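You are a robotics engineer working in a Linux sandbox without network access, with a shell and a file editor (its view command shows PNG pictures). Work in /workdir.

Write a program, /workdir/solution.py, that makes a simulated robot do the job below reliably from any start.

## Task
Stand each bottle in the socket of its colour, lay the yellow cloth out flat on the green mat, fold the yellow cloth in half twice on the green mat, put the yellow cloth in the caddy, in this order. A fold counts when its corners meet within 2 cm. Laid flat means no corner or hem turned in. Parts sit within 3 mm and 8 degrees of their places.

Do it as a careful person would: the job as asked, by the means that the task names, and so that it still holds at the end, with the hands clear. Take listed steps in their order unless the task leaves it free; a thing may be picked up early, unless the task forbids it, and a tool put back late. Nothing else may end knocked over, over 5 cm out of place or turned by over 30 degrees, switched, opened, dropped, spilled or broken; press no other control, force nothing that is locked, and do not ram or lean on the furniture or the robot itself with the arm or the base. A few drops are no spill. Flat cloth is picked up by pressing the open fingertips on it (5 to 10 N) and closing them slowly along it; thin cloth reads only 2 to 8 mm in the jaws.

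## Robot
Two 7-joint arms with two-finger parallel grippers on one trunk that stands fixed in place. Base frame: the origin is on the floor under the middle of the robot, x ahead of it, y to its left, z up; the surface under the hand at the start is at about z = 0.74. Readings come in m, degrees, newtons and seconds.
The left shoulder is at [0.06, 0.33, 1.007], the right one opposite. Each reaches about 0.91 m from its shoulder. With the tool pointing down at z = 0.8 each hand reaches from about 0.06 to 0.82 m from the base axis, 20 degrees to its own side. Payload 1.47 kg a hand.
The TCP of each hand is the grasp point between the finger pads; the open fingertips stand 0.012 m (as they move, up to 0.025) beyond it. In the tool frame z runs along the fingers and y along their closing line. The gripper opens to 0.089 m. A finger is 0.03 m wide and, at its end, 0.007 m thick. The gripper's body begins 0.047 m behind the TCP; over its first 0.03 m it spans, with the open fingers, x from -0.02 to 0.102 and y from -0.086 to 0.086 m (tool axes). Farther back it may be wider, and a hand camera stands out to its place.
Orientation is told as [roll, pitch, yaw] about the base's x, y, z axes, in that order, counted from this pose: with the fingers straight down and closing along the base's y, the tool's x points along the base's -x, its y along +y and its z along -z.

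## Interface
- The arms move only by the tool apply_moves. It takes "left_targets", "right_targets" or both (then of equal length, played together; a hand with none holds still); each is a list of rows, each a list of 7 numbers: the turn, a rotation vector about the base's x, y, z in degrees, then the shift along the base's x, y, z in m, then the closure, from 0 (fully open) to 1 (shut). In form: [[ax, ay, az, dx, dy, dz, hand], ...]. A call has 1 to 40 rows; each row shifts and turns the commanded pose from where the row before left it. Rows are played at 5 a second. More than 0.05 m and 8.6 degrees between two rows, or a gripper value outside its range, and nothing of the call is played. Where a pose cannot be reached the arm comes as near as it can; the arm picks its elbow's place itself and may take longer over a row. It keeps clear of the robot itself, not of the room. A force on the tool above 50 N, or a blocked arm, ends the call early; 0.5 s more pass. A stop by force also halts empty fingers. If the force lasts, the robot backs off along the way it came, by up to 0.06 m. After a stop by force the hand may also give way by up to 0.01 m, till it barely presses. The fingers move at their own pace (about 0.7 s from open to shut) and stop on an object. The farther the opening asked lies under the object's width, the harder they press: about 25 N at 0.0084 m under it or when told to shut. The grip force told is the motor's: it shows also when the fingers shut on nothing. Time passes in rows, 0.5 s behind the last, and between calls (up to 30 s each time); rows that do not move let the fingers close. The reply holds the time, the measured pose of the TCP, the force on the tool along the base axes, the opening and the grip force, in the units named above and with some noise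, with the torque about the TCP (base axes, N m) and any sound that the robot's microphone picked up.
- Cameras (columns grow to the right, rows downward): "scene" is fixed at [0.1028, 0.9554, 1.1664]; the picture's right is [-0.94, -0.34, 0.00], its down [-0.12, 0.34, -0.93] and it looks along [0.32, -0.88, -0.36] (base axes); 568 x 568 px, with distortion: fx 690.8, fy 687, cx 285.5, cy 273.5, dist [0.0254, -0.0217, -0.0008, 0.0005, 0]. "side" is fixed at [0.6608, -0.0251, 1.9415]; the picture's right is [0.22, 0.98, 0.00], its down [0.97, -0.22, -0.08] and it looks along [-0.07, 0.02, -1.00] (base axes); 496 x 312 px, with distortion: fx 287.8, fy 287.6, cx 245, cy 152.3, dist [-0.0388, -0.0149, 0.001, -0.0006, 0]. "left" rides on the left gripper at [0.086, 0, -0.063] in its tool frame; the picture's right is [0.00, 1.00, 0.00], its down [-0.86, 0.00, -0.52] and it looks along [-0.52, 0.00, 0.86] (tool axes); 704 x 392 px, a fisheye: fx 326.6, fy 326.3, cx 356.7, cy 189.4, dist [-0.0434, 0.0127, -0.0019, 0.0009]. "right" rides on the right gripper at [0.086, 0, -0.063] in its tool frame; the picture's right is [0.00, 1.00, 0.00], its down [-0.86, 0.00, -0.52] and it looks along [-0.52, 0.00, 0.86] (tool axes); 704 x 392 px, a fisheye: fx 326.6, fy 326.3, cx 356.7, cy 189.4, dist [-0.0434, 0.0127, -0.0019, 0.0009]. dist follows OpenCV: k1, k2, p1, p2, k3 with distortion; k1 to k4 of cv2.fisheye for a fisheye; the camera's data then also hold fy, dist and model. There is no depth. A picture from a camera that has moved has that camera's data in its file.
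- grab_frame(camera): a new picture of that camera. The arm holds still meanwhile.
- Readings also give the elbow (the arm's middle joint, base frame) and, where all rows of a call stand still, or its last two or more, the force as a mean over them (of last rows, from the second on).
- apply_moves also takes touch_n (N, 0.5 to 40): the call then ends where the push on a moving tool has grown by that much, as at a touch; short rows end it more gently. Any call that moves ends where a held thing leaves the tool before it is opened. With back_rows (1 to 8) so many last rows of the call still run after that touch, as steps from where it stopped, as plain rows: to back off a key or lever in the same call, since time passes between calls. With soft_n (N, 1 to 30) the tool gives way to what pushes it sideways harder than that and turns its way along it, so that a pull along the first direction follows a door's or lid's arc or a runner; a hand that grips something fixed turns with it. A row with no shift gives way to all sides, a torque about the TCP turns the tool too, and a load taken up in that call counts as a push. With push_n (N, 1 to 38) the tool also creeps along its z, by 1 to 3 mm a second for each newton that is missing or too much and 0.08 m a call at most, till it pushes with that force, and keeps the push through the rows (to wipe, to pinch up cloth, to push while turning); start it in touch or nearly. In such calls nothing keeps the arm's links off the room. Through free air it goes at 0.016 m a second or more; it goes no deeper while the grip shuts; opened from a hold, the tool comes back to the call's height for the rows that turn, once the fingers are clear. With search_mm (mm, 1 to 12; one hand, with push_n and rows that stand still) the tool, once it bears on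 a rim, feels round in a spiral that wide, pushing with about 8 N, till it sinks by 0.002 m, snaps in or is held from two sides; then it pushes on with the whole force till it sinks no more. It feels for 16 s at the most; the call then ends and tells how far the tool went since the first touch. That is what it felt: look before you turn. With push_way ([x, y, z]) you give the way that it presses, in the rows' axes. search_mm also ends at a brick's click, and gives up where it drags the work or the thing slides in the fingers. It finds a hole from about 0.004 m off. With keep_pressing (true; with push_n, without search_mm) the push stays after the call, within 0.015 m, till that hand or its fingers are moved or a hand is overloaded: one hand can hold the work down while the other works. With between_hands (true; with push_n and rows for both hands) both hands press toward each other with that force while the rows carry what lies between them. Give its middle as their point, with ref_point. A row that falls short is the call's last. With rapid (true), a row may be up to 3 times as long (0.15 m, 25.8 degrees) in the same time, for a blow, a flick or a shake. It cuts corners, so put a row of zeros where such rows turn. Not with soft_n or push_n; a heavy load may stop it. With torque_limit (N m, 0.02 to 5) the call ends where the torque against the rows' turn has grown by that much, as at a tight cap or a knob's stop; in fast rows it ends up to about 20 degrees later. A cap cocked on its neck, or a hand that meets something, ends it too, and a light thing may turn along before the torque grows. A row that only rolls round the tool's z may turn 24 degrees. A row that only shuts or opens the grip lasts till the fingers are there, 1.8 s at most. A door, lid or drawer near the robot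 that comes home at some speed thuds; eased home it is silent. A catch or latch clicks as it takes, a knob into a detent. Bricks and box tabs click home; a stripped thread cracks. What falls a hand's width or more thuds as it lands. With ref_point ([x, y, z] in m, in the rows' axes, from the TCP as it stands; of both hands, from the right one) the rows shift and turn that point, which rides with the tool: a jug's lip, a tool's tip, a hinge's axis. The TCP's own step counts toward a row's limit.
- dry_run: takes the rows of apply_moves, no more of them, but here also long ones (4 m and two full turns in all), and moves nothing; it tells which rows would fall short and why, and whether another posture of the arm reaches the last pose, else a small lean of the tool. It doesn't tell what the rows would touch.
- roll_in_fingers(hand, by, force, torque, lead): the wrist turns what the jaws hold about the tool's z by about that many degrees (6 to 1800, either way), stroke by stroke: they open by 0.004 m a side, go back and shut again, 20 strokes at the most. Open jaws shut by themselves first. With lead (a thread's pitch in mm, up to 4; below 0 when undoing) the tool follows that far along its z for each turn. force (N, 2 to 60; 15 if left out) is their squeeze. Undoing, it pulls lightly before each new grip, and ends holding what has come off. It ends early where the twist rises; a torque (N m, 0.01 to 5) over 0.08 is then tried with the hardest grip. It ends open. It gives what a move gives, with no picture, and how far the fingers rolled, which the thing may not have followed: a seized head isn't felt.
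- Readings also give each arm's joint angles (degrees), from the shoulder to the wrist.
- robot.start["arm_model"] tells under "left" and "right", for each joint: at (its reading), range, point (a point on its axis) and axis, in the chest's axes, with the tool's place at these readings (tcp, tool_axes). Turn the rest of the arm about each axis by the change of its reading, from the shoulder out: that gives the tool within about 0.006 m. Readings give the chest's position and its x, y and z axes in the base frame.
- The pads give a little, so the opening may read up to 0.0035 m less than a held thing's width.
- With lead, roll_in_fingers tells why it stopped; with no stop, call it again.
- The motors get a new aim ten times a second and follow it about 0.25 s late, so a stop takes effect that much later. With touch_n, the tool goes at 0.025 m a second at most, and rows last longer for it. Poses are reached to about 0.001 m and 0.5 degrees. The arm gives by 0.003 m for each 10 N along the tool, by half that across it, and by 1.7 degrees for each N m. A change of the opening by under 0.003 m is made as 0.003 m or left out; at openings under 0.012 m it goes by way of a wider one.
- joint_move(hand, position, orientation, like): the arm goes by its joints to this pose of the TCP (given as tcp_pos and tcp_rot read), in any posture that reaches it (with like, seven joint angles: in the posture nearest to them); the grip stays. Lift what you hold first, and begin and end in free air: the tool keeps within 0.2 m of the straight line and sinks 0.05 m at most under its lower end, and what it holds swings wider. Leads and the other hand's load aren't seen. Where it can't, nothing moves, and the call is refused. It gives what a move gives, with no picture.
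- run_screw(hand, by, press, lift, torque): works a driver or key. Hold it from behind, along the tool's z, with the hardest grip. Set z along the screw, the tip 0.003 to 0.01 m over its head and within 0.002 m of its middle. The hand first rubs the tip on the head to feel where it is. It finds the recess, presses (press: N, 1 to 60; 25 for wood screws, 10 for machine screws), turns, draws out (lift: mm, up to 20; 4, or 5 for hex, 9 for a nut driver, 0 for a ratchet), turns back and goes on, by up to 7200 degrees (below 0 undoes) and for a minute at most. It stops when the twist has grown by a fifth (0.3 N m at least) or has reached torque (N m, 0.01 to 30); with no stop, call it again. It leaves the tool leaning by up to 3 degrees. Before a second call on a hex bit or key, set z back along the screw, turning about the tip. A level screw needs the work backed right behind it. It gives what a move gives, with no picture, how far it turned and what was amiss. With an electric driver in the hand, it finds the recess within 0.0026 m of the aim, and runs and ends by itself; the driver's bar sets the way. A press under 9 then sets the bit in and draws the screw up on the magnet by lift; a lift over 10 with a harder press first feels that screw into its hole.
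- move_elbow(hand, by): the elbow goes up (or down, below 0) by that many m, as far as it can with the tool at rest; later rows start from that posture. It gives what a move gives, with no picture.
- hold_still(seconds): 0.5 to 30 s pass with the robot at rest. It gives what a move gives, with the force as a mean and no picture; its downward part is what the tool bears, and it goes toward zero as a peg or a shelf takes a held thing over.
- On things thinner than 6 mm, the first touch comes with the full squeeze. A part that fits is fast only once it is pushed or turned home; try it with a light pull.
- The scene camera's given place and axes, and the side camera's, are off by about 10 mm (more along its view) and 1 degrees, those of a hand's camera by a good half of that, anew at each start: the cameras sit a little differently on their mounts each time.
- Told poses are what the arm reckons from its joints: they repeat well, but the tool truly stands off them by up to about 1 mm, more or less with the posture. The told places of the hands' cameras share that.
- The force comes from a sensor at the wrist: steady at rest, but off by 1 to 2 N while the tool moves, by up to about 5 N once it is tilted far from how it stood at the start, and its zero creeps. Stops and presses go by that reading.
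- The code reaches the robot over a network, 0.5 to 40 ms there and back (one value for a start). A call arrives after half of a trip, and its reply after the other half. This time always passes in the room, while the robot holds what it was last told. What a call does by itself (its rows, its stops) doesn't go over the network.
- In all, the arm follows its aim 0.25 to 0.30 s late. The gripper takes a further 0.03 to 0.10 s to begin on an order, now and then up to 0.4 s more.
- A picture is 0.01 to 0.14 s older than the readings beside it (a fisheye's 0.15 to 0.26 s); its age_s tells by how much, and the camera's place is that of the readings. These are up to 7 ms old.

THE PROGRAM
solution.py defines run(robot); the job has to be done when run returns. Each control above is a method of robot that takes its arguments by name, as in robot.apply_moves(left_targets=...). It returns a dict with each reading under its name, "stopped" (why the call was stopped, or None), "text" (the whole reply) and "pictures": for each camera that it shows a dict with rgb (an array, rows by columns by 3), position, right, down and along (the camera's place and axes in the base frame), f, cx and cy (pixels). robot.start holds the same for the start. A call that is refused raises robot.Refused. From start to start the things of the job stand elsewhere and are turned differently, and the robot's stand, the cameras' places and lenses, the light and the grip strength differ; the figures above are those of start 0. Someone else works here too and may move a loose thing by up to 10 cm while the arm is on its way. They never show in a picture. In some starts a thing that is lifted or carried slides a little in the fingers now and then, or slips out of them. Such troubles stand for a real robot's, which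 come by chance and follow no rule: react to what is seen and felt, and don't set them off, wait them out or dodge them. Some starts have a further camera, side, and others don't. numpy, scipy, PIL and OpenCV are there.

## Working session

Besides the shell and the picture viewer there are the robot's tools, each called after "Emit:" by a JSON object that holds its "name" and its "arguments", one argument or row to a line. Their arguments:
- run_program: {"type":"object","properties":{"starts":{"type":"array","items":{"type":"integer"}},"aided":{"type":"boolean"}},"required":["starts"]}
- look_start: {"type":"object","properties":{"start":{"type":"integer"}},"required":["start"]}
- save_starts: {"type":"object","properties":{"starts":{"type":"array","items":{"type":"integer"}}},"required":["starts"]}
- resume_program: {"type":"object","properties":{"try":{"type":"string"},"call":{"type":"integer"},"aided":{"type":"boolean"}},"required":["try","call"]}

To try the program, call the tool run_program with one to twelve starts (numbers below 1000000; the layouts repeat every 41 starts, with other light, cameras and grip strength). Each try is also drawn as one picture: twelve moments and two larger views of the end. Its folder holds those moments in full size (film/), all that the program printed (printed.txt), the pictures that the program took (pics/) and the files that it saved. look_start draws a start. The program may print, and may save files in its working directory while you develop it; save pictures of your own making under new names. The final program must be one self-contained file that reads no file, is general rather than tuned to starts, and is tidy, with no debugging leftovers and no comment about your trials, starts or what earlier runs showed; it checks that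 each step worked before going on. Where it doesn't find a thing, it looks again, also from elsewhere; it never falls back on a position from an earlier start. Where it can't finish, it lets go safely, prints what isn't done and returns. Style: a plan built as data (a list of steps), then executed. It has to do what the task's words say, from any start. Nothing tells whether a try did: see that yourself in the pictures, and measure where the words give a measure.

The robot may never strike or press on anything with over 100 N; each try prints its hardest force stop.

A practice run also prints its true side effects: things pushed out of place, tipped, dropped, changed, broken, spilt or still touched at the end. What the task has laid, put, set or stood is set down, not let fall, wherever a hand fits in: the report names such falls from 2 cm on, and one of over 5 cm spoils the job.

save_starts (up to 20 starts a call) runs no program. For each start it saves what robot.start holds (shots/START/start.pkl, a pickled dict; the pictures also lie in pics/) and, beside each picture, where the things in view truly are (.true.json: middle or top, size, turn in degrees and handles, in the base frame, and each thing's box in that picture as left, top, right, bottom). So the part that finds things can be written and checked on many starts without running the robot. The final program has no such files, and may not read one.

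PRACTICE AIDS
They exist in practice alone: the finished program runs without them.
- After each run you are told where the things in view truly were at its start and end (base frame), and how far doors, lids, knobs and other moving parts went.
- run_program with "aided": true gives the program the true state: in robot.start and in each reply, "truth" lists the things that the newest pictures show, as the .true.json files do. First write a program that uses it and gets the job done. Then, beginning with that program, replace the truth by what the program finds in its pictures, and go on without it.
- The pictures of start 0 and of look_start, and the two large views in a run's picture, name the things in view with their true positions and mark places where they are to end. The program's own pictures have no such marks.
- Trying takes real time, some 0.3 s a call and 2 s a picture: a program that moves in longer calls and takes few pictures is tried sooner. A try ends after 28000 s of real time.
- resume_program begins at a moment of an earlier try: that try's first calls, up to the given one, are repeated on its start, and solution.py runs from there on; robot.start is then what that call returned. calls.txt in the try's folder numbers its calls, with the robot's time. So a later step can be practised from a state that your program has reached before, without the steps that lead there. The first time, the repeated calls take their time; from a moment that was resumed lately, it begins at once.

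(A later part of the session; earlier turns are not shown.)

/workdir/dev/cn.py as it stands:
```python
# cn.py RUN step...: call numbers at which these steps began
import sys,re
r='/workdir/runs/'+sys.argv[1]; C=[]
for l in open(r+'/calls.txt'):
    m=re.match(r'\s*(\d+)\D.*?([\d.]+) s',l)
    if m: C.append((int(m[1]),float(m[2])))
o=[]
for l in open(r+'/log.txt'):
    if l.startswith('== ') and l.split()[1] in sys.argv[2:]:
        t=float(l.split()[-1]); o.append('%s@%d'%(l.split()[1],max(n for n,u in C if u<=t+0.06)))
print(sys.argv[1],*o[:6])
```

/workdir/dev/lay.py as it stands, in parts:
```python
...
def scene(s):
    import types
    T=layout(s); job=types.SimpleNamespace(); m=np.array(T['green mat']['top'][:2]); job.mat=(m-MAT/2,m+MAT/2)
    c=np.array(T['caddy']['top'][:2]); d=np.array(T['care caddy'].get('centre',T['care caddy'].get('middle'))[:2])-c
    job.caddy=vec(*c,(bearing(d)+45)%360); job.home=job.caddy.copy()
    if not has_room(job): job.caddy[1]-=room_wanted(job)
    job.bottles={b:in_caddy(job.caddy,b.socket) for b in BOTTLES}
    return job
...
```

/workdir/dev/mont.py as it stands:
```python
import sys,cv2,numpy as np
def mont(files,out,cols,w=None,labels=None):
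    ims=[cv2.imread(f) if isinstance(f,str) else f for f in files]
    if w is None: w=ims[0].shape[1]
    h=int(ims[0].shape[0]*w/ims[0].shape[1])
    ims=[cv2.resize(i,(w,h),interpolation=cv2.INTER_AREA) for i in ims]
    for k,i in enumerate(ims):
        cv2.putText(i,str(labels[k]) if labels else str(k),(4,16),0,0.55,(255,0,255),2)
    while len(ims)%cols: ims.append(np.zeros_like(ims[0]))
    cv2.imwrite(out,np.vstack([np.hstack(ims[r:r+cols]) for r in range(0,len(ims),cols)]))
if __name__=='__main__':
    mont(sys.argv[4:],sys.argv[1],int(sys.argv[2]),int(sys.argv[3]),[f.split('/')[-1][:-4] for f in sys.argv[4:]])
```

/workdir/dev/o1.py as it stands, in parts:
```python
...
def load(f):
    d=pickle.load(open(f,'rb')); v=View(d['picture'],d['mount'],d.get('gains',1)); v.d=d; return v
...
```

```bash
cd /workdir; grep -n "STRIP_AXIS\|INSET\|FLAP\|STRIP_Y\|^SCOOP\|^JUT\|SECOND_LAY" runs/157*/solution.py | cut -c1-230; sed -n '/^def present_strip/,/^def slide_onto_mat/p' runs/157*/solution.py | head -70; tail -45 runs/157*/solution.py
```

```text
1522:JUT = 0.027                                 # how far the cloth is to stand out over it, for a finger to get under
1523:SCOOP_LEAN = 56.0
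1525:SCOOP = ((-0.04, 0.05, 0.074), (-0.04, -0.04, 0.074), (0.0, -0.04, 0.074), (0.0, -0.012, 0.062), (-0.002, 0.008, 0.04))
1526:STRIP_AXIS, STRIP_Y = -20.0, 0.465          # how the once folded cloth lies, and where its end is taken
1527:INSET, FLAP = 0.06, 0.028                   # from its open side and from its end to the fingertips
1619:        self.end = far_left - self.length * self.way - INSET * side
1623:    return vec(table_edge(job) - JUT, STRIP_Y)
1629:    job.strip_length, swing = strip.length, STRIP_AXIS - strip.axis
1631:    slide(job, strip.middle, [goal + 0.07 * heading(STRIP_AXIS), goal] if abs(swing) > 30 else [goal], swing, 4)
1636:    return folded_once(job) and abs(strip.axis - STRIP_AXIS) < 6 and (abs(strip.end - strip_place(job)) < (0.006, 0.015)).all()
1642:    hinge, radius, stations = strip.end + strip.length / 2 * strip.way, strip.length / 2 - FLAP, []
1646:    scoop(job, strip.end + FLAP * strip.way, strip.way, TWO_LAYERS)
1694:JUT_Y = 0.53                                # where its loose corner is to stand out over the table's edge
def present_strip(job):
    """Turns the strip lengthwise, with its open side to the left, and slides its near end over the table's edge."""
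    strip = Strip(job.cloth.box(), job.strip_length)
    job.strip_length, swing = strip.length, STRIP_AXIS - strip.axis
    goal = strip_place(job) + turned(strip.middle - strip.end, swing)
    slide(job, strip.middle, [goal + 0.07 * heading(STRIP_AXIS), goal] if abs(swing) > 30 else [goal], swing, 4)


def strip_juts_out(job):
    strip = Strip(job.cloth.box(), job.strip_length)
    return folded_once(job) and abs(strip.axis - STRIP_AXIS) < 6 and (abs(strip.end - strip_place(job)) < (0.006, 0.015)).all()


def fold_second(job):
    """Takes the strip's near end by its faces and lays it on the far one."""
    strip = Strip(job.cloth.box(), job.strip_length)
    hinge, radius, stations = strip.end + strip.length / 2 * strip.way, strip.length / 2 - FLAP, []
    for angle, lean in ((165, 52), (140, 40), (115, 22), (90, 0), (60, -22), (35, -34), (15, -40), (0, -40)):
        along, height = radius * heading(angle) * (0.48 + 0.5 / abs(heading(angle)).sum() if angle else 1)
        stations.append({"left": Pose(at(hinge + along * strip.way, 0.012 + height), strip.axis + 270, lean * strip.way)})
    scoop(job, strip.end + FLAP * strip.way, strip.way, TWO_LAYERS)
    job.aim, job.evened, job.loose = strip.middle + CLOTH / 4 * strip.way, False, strip.axis + 45
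    carry(job, stations, step=0.012, turn=5)
    leave_fold(job, ["left"], 0.024, 0.035)


def even_out(job):
    """On both sides of the loose corner, one finger pins the edge that stands out, and the other slides the upper layers up to it."""
    arms, box, job.evened = job.arms, job.cloth.box(), True
    k = np.argmax(box @ (1, 1))
    ways = sorted((unit(box[k] - box[k - 1]), unit(box[k] - box[k - 3])), key=lambda way: -way[0])
    iron(job, box[k], 0.02)
    for out, aside in (ways, ways[::-1]):
        spot = box[k] - 0.025 * aside
        edge = max((job.cloth.outline - spot)[abs((job.cloth.outline - spot) @ aside) < 0.01] @ out)
        shut = Pose(at(spot + (edge - 0.008) * out, 0.003), bearing(out) % 180 + 90, -3 * out)
        path = [shut.shifted(np.append(-gap / 2 * out, 0), gap=gap) for gap in np.linspace(0.031, 0.013, 5)]
        press(job, {"left": path[0]}, 5)
        arms.follow({"left": path}, rest=1, push_n=5, push_way=[0, 0, -1])
        arms.go({"left": arms.pose("left").shifted(0.04 * UP)}, step=0.01)


def folded_once(job):
    if job.strip_length:
        return job.cloth.whole and 0.42 < job.cloth.area / CLOTH ** 2 < 0.58 and abs(job.cloth.sides()[0] - CLOTH / 2) < 0.015
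    return on_mat(job) and job.cloth.fits(CLOTH / 2, CLOTH, 0.012, vec(0.012, 0.012, 0.018, 0.018), 0.014)


def neat_quarter(job):
    """Whether the cloth is a smooth square of half its size. The more often it was folded anew, the less is asked."""
    ease = 0.0005 * job.fresh_starts
    return (job.cloth.fits(CLOTH / 2, CLOTH / 2, 0.013 + ease, 0.018 + ease, 0.013 + ease)
            and job.cloth.creases() < 0.00035 + 0.07 * ease)


def folded_twice(job):
    beside_caddy = job.cloth.middle[1] > caddy_corners(job.caddy)[:, 1].max()
    return job.evened and on_mat(job) and beside_caddy and neat_quarter(job)


def quartered(job):
    """Whether the cloth is folded twice, or near enough to be evened out."""
    return folded_twice(job) if job.evened else job.cloth.fits(CLOTH / 2, CLOTH / 2, 0.02, 0.03, 0.025)


# ---------------------------------------------------------------- into the caddy

DIAGONAL = 0.224                            # of the folded cloth
JUT_Y = 0.53                                # where its loose corner is to stand out over the table's edge
FOUR_LAYERS = 0.0035                        # the least that the jaws read on them
def bottles_stand(job): return True
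def revived(robot, prefix='143'):
    """a Job as the run had it at this moment"""
    import glob
    run='%s_start%d'%(prefix,START); job=Job(robot); job.arms.truth=None; t=robot.start['time_s']
    ds=[d for d in (_pickle.load(open(f,'rb')) for f in sorted(glob.glob('/workdir/runs/%s/v*.pkl'%run))) if d['t']<=t+0.5]
    for d in ds: job.arms.mount[d['hand']][:]=d['mount']; job.arms.gains[d['hand']]=d['gains']
    V=lambda ds:[View(d['picture'],job.arms.mount[d['hand']],d['gains']) for d in ds]
    views=V(ds[:8]); job.caddy=fit_caddy(views,spot_caddy(views[:2]))[0]; job.mat=find_mat(views[:2])
    if not has_room(job): job.home=job.caddy; job.caddy=job.caddy-vec(0,room_wanted(job),0)
    job.bottles={b:in_caddy(job.caddy,b.socket) for b in BOTTLES}
    pairs=[ds[k-1:k+1] for k in range(20,len(ds)) if ds[k-1]['hand']=='left' and ds[k]['hand']=='right' and ds[k]['t']-ds[k-1]['t']<1]
    job.jersey=max((Cloth(V(p),job.mat).jersey for p in pairs[:4]),key=len)
    job.cloth=Cloth(V(pairs[-1]),job.mat); job.aim=job.cloth.middle
    return job
def corners_now(job,cam='scene'):
    r=job.arms.robot.grab_frame(camera=cam); c=true_thing(r.get('truth'),'yellow cloth')
    return None if not c else np.array(c['own_corners'])
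def snap(job,tag,hand='left'):
    k=corners_now(job); p=job.arms.pose(hand)
    if k is not None: print('# ',tag,'g%.1f'%(job.arms.gap(hand)*1000),*[','.join('%d'%round(1000*x) for x in c-p.tip) for c in k],'D%d'%(1000*norm(k[:,None]-k).max()))
_sg=Arms.set_gap
def _sgap(self,hands,gap,rest=0):
    _sg(self,hands,gap,rest)
    if gap==0: print('# shut %.1f'%(1000*self.gap(hands[0])))
Arms.set_gap=_sgap
def run(robot):
    try: go(robot)
    except Trouble as e: print('# TROUBLE',e, open('log.txt').read().split('\n')[-2][-150:])
SH=[0]; J=[0]; ST=[0]
def zs(job,tag,cam='scene'):
    r=job.arms.robot.grab_frame(camera=cam); SH[0]+=1; cv2.imwrite('s%02d.png'%SH[0],r['pictures'][cam]['rgb'][...,::-1])
    c=true_thing(r.get('truth'),'yellow cloth')
    if c: print('# ',SH[0],tag,'g%.1f'%(1000*job.arms.gap('left')),*['%d,%d,%d'%(*np.round(1000*turned(k[:2]-ST[0].end,-ST[0].axis)),round(1000*(k[2]-TABLE))) for k in np.array(c['own_corners'])],job.arms.reply['left_force'],job.arms.angles('left').round())
_carry=carry
def carry(job,st,**o):
    zs(job,'held')
    for part in (st[:2],st[2:4],st[4:6],st[6:]): _carry(job,part,**o); zs(job,'way')
def go(robot):
    job=revived(robot,'145'); J[0]=job
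    for _ in range(3):
        present_strip(job); LAST[0]='present_strip'; job.look_at_cloth()
        if strip_juts_out(job): break
    ST[0]=Strip(job.cloth.box(),job.strip_length); print('# L',job.strip_length); zs(job,'presented')
    fold_second(job); zs(job,'left'); LAST[0]='fold_second'; job.look_at_cloth(); zs(job,'end')
```

```bash
cd /workdir/dev; python3 sh.py 157_start158 0,60,568,500 4; cat sh.py
```

```text
import sys,glob,cv2,numpy as np
from mont import mont
r=sorted(glob.glob('/workdir/runs/%s*'%sys.argv[1]))[-1]; x0,y0,x1,y1=map(int,sys.argv[2].split(',')); ks=sys.argv[4:] 
fs=[r+'/s%02d.png'%int(k) for k in ks] or sorted(glob.glob(r+'/s??.png'))
ims=[cv2.imread(f)[y0:y1,x0:x1] for f in fs]; mont(ims,'/workdir/dev/m1.png',int(sys.argv[3]),labels=[f[-6:-4] for f in fs])
```

View /workdir/dev/m1.png

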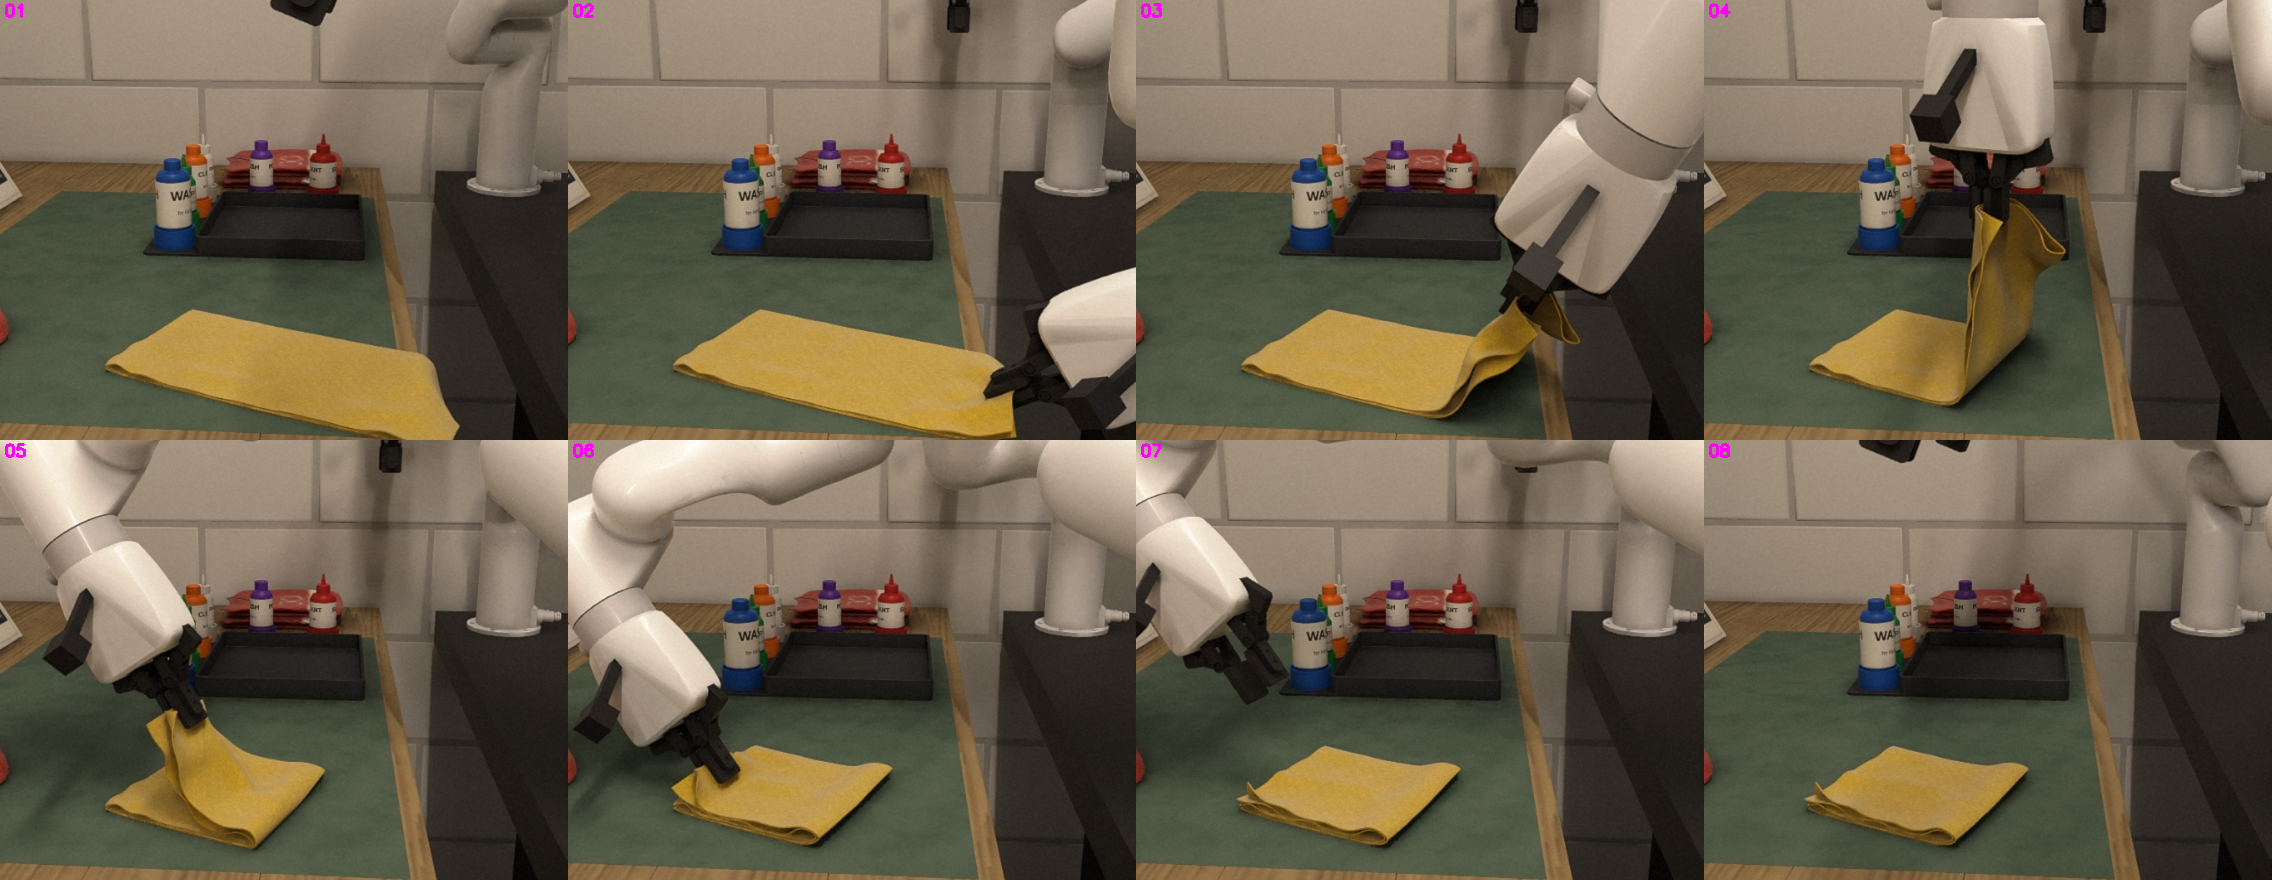

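```bash
cd /workdir/runs; for d in 145_start*; do grep -h '^# look' $d/log.txt | grep -B3 ' fold_first' | awk -v s=${d#145_} '{l[NR]=$0} /fold_first/{sp=""; for(i=NR-1;i>0&&i>NR-4;i--) if(l[i]~/spread/){match(l[i],/spread\([^)]*\)/); sp=substr(l[i],RSTART,RLENGTH); break}; match(l[NR-1],/z [-0-9 ]+/); a=substr(l[NR-1],RSTART,RLENGTH); match($0,/z .* t/); print s, sp, "|", a, "->", substr($0,RSTART,RLENGTH-2)}'; done; echo; grep -h '^#' 147*/log.txt | cut -c1-170; grep -h '^#' 146*/log.txt | cut -c1-170 | head -20
```

```text
start156 spread(3,2) | z 1 3 9 20  -> z 1 7 1 1 d 4 11 xy 4 9
start157  | z 6 1 1 17  -> z 8 3 1 1 d 4 9 xy 3 6
start158  | z 1 1 1 17  -> z 3 4 3 1 d 2 3 xy 2 2
start159  | z 1 3 4 18  -> z 1 5 1 1 d 3 9 xy 3 9
start160 spread(2,1) | z 1 14 7 2  -> z 9 1 1 5 d 9 16 xy 8 13
start160 spread(3,0) | z 10 1 1 8  -> z 1 3 12 9 d 6 28 xy 5 28
start160 spread(2,1) | z 1 13 7 4  -> z 3 1 1 6 d 2 10 xy 1 9
start161  | z 5 17 8 1  -> z 10 2 1 3 d 6 8 xy 3 6
start161 spread(0,3?) | z 4 1 1 25  -> z 1 2 9 1 d 2 9 xy 2 4
start162 spread(0,3) | z 1 15 1 1  -> z 10 17 18 12 d 11 24 xy 9 23
start163  | z 11 9 9 3  -> z 1 1 14 7 d 7 16 xy 4 10
start163  | z 1 1 1 17  -> z 4 2 1 3 d 3 4 xy 3 4
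start164 spread(1?,0) | z 22 13 1 1  -> z 1 1 5 2 d 4 6 xy 4 5
start164  | z 1 1 9 16  -> z 4 4 1 1 d 5 6 xy 4 5
start165 spread(2,3) | z 3 1 1 1  -> z 18 5 5 12 d 7 12 xy 7 10
start165 spread(1,0) | z 1 16 4 2  -> z 1 1 8 4 d 3 8 xy 1 4
start165  | z 3 23 6 11  -> z 4 23 15 1 d 14 25 xy 3 17
start166 spread(1,0) | z 9 15 1 9  -> z 1 1 3 10 d 4 9 xy 1 4
start166  | z 14 11 4 16  -> z 1 13 9 1 d 8 19 xy 1 15
start166  | z 1 1 8 1  -> z 2 13 14 3 d 14 15 xy 14 15
start167  | z 2 1 1 1  -> z 7 7 6 4 d 4 7 xy 4 6
start167  | z 1 7 1 1  -> z 6 5 2 3 d 2 3 xy 1 3

#  1 before press g13.3 99,-111,-307 98,-108,-318 97,-107,-319 72,-118,-301 D32
#  2 pressed g12.0 57,41,9 56,45,-2 55,46,-3 29,33,15 D34
#  3 before press g80.9 48,33,9 45,35,8 44,37,7 38,37,20 D15
#  4 pressed g31.2 37,31,3 35,34,-2 34,35,-4 20,28,16 D25
#  5 before press g12.3 30,32,-34 28,34,-40 26,36,-41 10,30,-20 D27
#  6 pressed g29.3 39,29,3 36,31,-3 35,32,-4 18,26,15 D26
# look 2 even_out A0.26 box 157 157 160 160 f7 s5 c1 |0.26 z 9 2 1 22 D27 6,1 4,3 2,3 -12,-7 t601
#  7 before press g12.7 115,-94,-311 113,-92,-318 111,-91,-319 95,-96,-298 D27
#  8 pressed g88.8 86,67,18 84,69,11 83,70,10 66,65,31 D27
# look 4 even_out A0.26 box 155 157 160 160 f7 s0 c0 |0.26 z -1 -10 -12 15 D31 -4,6 0,4 0,2 4,-13 t629
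# juts True (array([0.2925, 0.5267]), array([ 0.7405, -0.6721])) [ 0.341 -0.354]
#  9 edge g14.0 -70,-45,-321 -67,-48,-330 -68,-50,-332 -69,-65,-305 D30
#  10 w0 g74.0 -7,14,7 -4,11,-2 -5,9,-4 -6,-6,23 D30
#  11 w1 g74.0 -36,35,7 -33,32,-2 -34,30,-4 -35,15,23 D30
#  12 w0 g62.4 -31,30,-3 -32,28,-7 -32,26,-9 -27,10,9 D24
#  13 w1 g50.1 -20,22,-2 -23,21,-6 -24,19,-8 -11,0,3 D25
#  14 w2 g50.1 -29,30,7 -31,28,1 -28,25,-4 -19,6,10 D26
#  15 w3 g15.6 -19,23,18 -21,21,14 -19,19,9 -13,3,16 D20
# shut 5.6
#  16 w0 g5.6 -12,21,26 -14,19,24 -12,16,19 -11,4,16 D19
#  17 w1 g5.6 -4,14,33 -6,12,30 -6,11,26 -6,0,19 D19
#  18 w2 g5.6 4,6,35 2,4,33 0,4,29 -1,-6,20 D19
#  19 w3 g5.6 5,6,34 2,5,32 1,5,28 -1,-5,19 D19
#  20 w0 g5.6 2,10,33 -1,9,31 -2,8,27 -4,-2,19 D19
#  21 w1 g5.6 3,8,35 0,7,32 -1,7,28 -4,-3,20 D19
#  22 w2 g5.6 -2,12,33 -4,10,31 -4,10,27 -6,-1,19 D19
#  23 w3 g5.6 -5,16,32 -6,14,29 -6,13,25 -8,1,19 D20
#  24 w4 g6.8 -7,17,30 -9,16,27 -9,15,23 -9,2,18 D19
#  25 w0 g19.6 -11,20,-41 -11,19,-48 -12,18,-50 -6,-2,-33 D26
#  26 w1 g19.6 -12,19,-131 -12,18,-138 -13,17,-140 -7,-3,-123 D26
# look 6 stow A0.28 box 157 163 165 166 f7 s8 c0 |0.26 z 14 7 5 22 D27 -3,6 -3,5 -3,3 9,-14 t699
# stowed False
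# look 2 even_out A0.28 box 158 160 162 169 f12 s4 c307 |0.27 z 9 2 1 19 D35 10,2 7,2 6,2 -23,-6 t599
# look 4 even_out A0.24 box 143 146 153 162 f12 s5 c23 |0.26 z -18 -25 -29 -10 D41 -7,9 6,8 6,8 -4,-26 t626
# juts True (array([0.2816, 0.5073]), array([ 0.7564, -0.6541])) [ 0.341 -0.354]
#  1 edge g14.4 -63,-64,-338 -51,-69,-345 -51,-69,-349 -71,-99,-330 D40
#  2 w0 g69.6 5,7,-14 17,2,-21 17,2,-25 -3,-28,-6 D40
#  3 w1 g69.9 -24,32,-14 -11,27,-22 -10,26,-25 -32,-2,-7 D39
#  4 w0 g59.5 -23,20,-14 -3,17,-34 -3,18,-38 -23,-14,-12 D45
#  5 w1 g50.4 -18,13,-9 0,15,-46 1,16,-50 -19,-19,-17 D52
#  6 w2 g50.4 -16,8,-7 -3,24,-44 -1,24,-48 -24,-16,-26 D51
#  7 w3 g16.4 -9,1,7 4,16,-31 5,17,-37 -15,-24,-13 D51
# shut 2.0
#  8 w0 g2.0 -7,1,8 -7,26,-75 -6,27,-79 -7,-28,2 D97
#  9 w1 g2.0 -5,-1,9 -49,60,-149 -48,61,-154 -5,-28,1 D183
#  10 w2 g2.0 -1,-2,10 -109,103,-219 -111,106,-224 -6,-28,-5 D280
#  11 w3 g2.0 -2,-2,10 -24,-51,-295 -18,-62,-309 -2,-26,-2 D324
#  12 w0 g2.0 -4,-1,10 -52,6,-202 -55,-43,-197 -6,-28,-1 D217
#  13 w1 g2.0 -3,-1,11 -24,-20,-168 -27,-70,-163 -8,-28,-4 D188
#  14 w2 g2.0 -4,0,10 18,-62,-115 14,-112,-110 -11,-29,-4 D165
#  15 w3 g2.0 -5,1,9 54,-102,-59 50,-152,-53 -12,-30,-1 D174
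#  16 w4 g1.6 -6,2,10 74,-121,-10 78,-178,-4 -15,-29,5 D199
```

```bash
cd /workdir/runs; for d in 145_start*; do grep -h '^# look' $d/log.txt | grep ' fold_second\| even_out' | sed -e 's/# look [0-9+]* //' -e "s/^/${d#145_start} /" | cut -c1-120 | head -4; done
```

```text
156 fold_second A0.27 box 158 158 159 160 f5 s1 c394 |0.27 z 1 4 10 1 D29 9,4 3,-4 -16,-6 4,6 t562
156 even_out A0.27 box 158 158 160 161 f4 s5 c18 |0.27 z 2 7 11 1 D15 4,3 3,-4 -7,-2 0,3 t592
157 fold_second A0.27 box 157 158 158 160 f8 s1 c64 |0.26 z 13 2 1 19 D33 7,2 5,5 4,6 -16,-13 t554
157 even_out A0.27 box 158 158 159 159 f6 s1 c1 |0.26 z 10 2 1 19 D29 6,3 3,4 2,6 -11,-12 t585
158 fold_second A0.27 box 158 159 161 161 f6 s1 c49 |0.26 z 9 4 3 21 D30 7,3 4,5 2,6 -13,-13 t665
158 even_out A0.27 box 157 158 163 165 f11 s2 c0 |0.27 z 4 1 1 20 D20 5,3 1,-1 -3,0 -4,-2 t697
159 fold_second A0.28 box 161 161 162 165 f7 s2 c1 |0.27 z 2 3 10 1 D10 2,0 3,-1 -3,0 -2,1 t499
159 even_out A0.28 box 160 161 161 169 f11 s1 c0 |0.27 z 2 3 8 1 D14 1,-4 3,-2 -1,8 -3,-2 t533
160 fold_second A0.27 box 157 158 159 160 f4 s2 c1243 |0.27 z 6 14 1 5 D177 22,21 -110,-60 47,20 40,19 t580
160 even_out A0.27 box 157 158 158 162 f5 s6 c1130 |0.27 z 6 14 1 4 D178 36,20 -117,-55 44,18 38,18 t614
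160 fold_second A0.28 box 154 164 167 170 f14 s1 c865 |0.28 z 10 15 1 7 D187 21,18 -94,-91 40,39 33,34 t1447
161 fold_second A0.53 box 158 160 305 327 f4 s17 |0.51 z 17 2 1 4 d 11 18 xy 11 11 t617
161 fold_second A0.27 box 156 159 159 166 f9 s5 c39 |0.27 z 3 11 1 4 D26 13,-10 -11,-4 3,7 -6,6 t664
161 even_out A0.27 box 156 158 159 167 f10 s11 c0 |0.27 z 2 4 1 3 D28 14,-12 -10,3 3,3 -7,6 t694
161 fold_second A0.26 box 157 157 158 161 f6 s2 c283 |0.26 z 1 1 17 21 D35 7,3 5,5 8,0 -20,-8 t1022
162 fold_second A0.26 box 152 157 159 164 f11 s6 c587 |0.26 z 7 12 20 13 D21 6,9 -4,-7 8,4 -9,-5 t679
162 even_out A0.27 box 152 157 159 170 f7 s4 c178 |0.27 z 6 13 15 11 D15 -2,6 4,-4 6,-2 -8,1 t717
163 fold_second A0.27 box 155 157 161 163 f4 s2 c156 |0.27 z 16 1 10 12 D22 -11,0 5,3 0,0 6,-4 t576
163 even_out A0.27 box 156 158 159 160 f5 s4 c0 |0.27 z 7 1 7 8 D13 -4,6 1,-1 -1,0 3,-5 t612
163 fold_second A0.27 box 157 158 158 162 f6 s2 c1000 |0.27 z 16 1 1 16 D36 5,-1 5,9 2,10 -12,-18 t1177
163 even_out A0.27 box 156 157 159 163 f7 s5 c195 |0.27 z 14 2 1 11 D17 5,-4 1,4 0,6 -6,-7 t1211
164 fold_second A0.27 box 157 159 159 160 f5 s1 c104 |0.27 z 10 1 2 4 D23 -14,-4 2,5 6,4 6,-5 t590
164 even_out A0.27 box 156 157 160 160 f4 s1 c0 |0.27 z 6 1 2 6 D15 -8,2 0,3 4,3 4,-8 t621
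165 fold_second A0.27 box 156 159 160 161 f8 s8 c584 |0.26 z 11 1 5 9 D15 -9,-3 1,2 4,-1 4,2 t715
165 even_out A0.27 box 157 159 160 165 f9 s9 c158 |0.26 z 8 1 3 4 D10 -5,1 -1,0 2,-2 4,2 t748
165 fold_second A0.27 box 157 159 159 161 f7 s1 c1121 |0.26 z 4 21 21 19 D181 43,31 29,27 23,28 -94,-86 t1235
165 even_out A0.27 box 157 158 158 164 f10 s1 c1018 |0.27 z 4 18 18 16 D176 43,28 32,26 17,30 -92,-84 t1269
166 fold_second A0.27 box 155 160 161 161 f4 s2 c563 |0.27 z 12 1 4 6 D24 -14,-3 6,1 8,-3 0,4 t603
166 even_out A0.27 box 157 159 160 162 f4 s0 c0 |0.27 z 6 1 2 3 D18 -9,5 4,-2 6,-5 0,3 t636
166 fold_second A0.27 box 158 159 161 164 f10 s11 c692 |0.26 z 1 10 14 24 D51 8,10 9,0 11,6 -28,-16 t1053
166 even_out A0.27 box 157 160 161 161 f5 s4 c655 |0.26 z 1 6 7 20 D46 5,8 10,0 10,9 -25,-17 t1087
167 fold_second A0.49 box 159 162 275 321 f16 s37 |0.48 z 1 6 6 5 d 4 22 xy 4 22 t494
167 fold_second A0.27 box 157 159 159 160 f4 s1 c428 |0.27 z 6 6 23 23 D32 11,6 10,7 -15,-5 -6,-8 t921
167 even_out A0.26 box 156 157 160 161 f4 s4 c90 |0.26 z 5 4 13 14 D23 6,2 4,4 2,3 -12,-9 t953
```

```bash
cd /workdir/dev; for v in 1 3 5; do echo "--- v$v"; grep -h -A22 'def fold_first\|def fold_once' src_v$v/*.py | cut -c1-170 | head -28; done; ls *.md notes* 2>/dev/null; python3 cn.py 145_start158 fold_first pull_square flatten | tail -12
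```

```text
--- v1
def fold_first(job, cloth):
    """Lifts the cloth by both ends of its midline and pulls the two halves onto the table together."""
    arms, near, points = job.arms, job.mat[0][0], obstacles(job)
    right, left = midline(cloth)
    way = unit(left - right)
    poses = {"left": pinch_pose("left", left - 0.025 * way, bearing(way), 0.05, points),
             "right": pinch_pose("right", right + 0.025 * way, bearing(way) - 180, 0.05, points)}
    if None in poses.values():
        raise Trouble("the hands can't reach the cloth's midline")
    pinch(job, poses)
    print("# fold1 gaps", arms.gap("left"), arms.gap("right"))
    span = norm(arms.pose("left").tip[:2] - arms.pose("right").tip[:2]) - 0.002
    yaws = {h: 90.0 * SIDE[h] for h in HANDS}
    carry(job, [between_hands(yaws, *cloth.middle, span, 0.16, 0, 0, 0)], step=0.025)
    carry(job, [between_hands(yaws, near + x, lane(job), span, height, 0, 0, lean) for x, height, lean in DRAG], step=0.025)
    let_go(job, HANDS, 0.024, vec(0.035, 0, 0))


def fold_second(job, cloth):
    """Lifts the strip by its middle, turns it and pulls its halves onto the table together."""
    arms, near, hand = job.arms, job.mat[0][0], "left"
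    right, left = midline(cloth)
    job.rest("right")
--- v3
def fold_first(job):
    """Lifts the cloth by both ends of its midline and pulls the two halves onto the mat together."""
    arms, near, points = job.arms, job.mat[0][0], obstacles(job)
    right, left = midline(job.cloth)
    way = unit(left - right)
    pinch(job, {"left": pinch_pose("left", left - 0.025 * way, bearing(way), 0.05, points),
                "right": pinch_pose("right", right + 0.025 * way, bearing(way) - 180, 0.05, points)})
    span = norm(arms.pose("left").tip[:2] - arms.pose("right").tip[:2]) - 0.002
    yaws = {h: 90.0 * SIDE[h] for h in HANDS}
    carry(job, [between_hands(yaws, *(left + right) / 2, span, 0.16)], step=0.025)
    job.aim = vec(near + 0.12, lane(job))
    carry(job, [between_hands(yaws, near + x, lane(job), span, height, lean=lean) for x, height, lean in FIRST_LAY], step=0.025)
    leave_fold(job, HANDS, 0.024, 0.035)


def turn_strip(job):
    """Presses the open hand on the folded strip and turns it lengthwise, with its open side to the left."""
    box = job.cloth.box()
    along = max(box - np.roll(box, 1, axis=0), key=norm)
    swing = 1.35 * ((bearing(along) + 45) % 180 - 45)
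    job.aim = vec(job.mat[0][0] + 0.17, job.mat[1][1] - 0.225)
    start, end = Pose(at(box.mean(axis=0)), 180 + swing / 2, gap=OPEN), Pose(at(job.aim), 180 - swing / 2, gap=OPEN)
    job.rest("right")
--- v5
def fold_first(job):
    """Lifts the cloth by both ends of its midline and pulls the two halves onto the mat together."""
    arms, near, points = job.arms, job.mat[0][0], obstacles(job)
    right, left = midline(job.cloth)
    way = unit(left - right)
    pinch(job, {"left": pinch_pose("left", left - 0.025 * way, bearing(way), 0.05, points),
                "right": pinch_pose("right", right + 0.025 * way, bearing(way) - 180, 0.05, points)})
    span = norm(arms.pose("left").tip[:2] - arms.pose("right").tip[:2]) - 0.002
    yaws = {h: 90.0 * SIDE[h] for h in HANDS}
    carry(job, [between_hands(yaws, *(left + right) / 2, span, 0.16)], step=0.025)
    job.aim = vec(near + 0.12, lane(job))
    carry(job, [between_hands(yaws, near + x, lane(job), span, height, lean=lean) for x, height, lean in FIRST_LAY], step=0.025)
    leave_fold(job, HANDS, 0.024, 0.035)


class Strip:
    """The once folded cloth, and the hands' poses along its two sides."""

    def __init__(self, box):
        sides = box - np.roll(box, 1, axis=0)
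        self.axis = (bearing(max(sides, key=norm)) + 60) % 180 - 60
        self.way, self.middle, self.box = heading(self.axis), box.mean(axis=0), box
        self.side = across(self.way)
145_start158 flatten@134 flatten@164 flatten@190 flatten@216 flatten@232 flatten@239
```

```bash
cd /workdir/dev; cat cn.py; for s in 156 157 159 163 164 166 167; do echo $s $(grep -m1 '== fold_first' ../runs/145_start$s/log.txt) $(python3 cn.py 145_start$s fold_first | cut -c1-80); done; python3 - <<'E'
import json,glob
for s in range(156,168):
    f=glob.glob('/workdir/shots/%d/pics/*side.true.json'%(s%41))+glob.glob('/workdir/shots/%d/pics/*scene.true.json'%(s%41))
    if not f: print(s,'-'); continue
    t=json.load(open(f[0])); t=t if isinstance(t,list) else t.get('things',t)
    m=[x for x in t if 'mat' in x['name']]
    print(s,[ (x.get('middle') or x.get('top')) for x in m])
E
```

```text
# cn.py RUN step...: call numbers at which these steps began
import sys,re
r='/workdir/runs/'+sys.argv[1]; C=[]
for l in open(r+'/calls.txt'):
    m=re.match(r'\s*(\d+)\D.*?([\d.]+) s',l)
    if m: C.append((int(m[1]),float(m[2])))
o=[]
for l in open(r+'/log.txt'):
    if l.startswith('== ') and l.split()[1] in sys.argv[2:]:
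        t=float(l.split()[-1]); o.append('%s@%d'%(l.split()[1],max(n for n,u in C if u<=t+0.06)))
print(sys.argv[1],*o[:6])
156 == fold_first call? 435.8 145_start156 fold_first@240
157 == fold_first call? 445.3 145_start157 fold_first@229
159 == fold_first call? 382.6 145_start159 fold_first@206
163 == fold_first call? 464.0 145_start163 fold_first@251 fold_first@567
164 == fold_first call? 459.8 145_start164 fold_first@223 fold_first@688
166 == fold_first call? 477.9 145_start166 fold_first@258 fold_first@482 fold_first@676
167 == fold_first call? 375.4 145_start167 fold_first@212 fold_first@449
156 [[0.56, 0.125, 0.74]]
157 [[0.61, 0.025, 0.74]]
158 [[0.56, 0.125, 0.74]]
159 [[0.56, 0.125, 0.74]]
160 [[0.56, 0.125, 0.74]]
161 [[0.61, 0.125, 0.74]]
162 [[0.61, 0.125, 0.74]]
163 [[0.56, 0.125, 0.74]]
164 [[0.61, 0.125, 0.74]]
165 [[0.56, 0.125, 0.74]]
166 [[0.56, 0.125, 0.74]]
167 [[0.51, 0.125, 0.74]]
```

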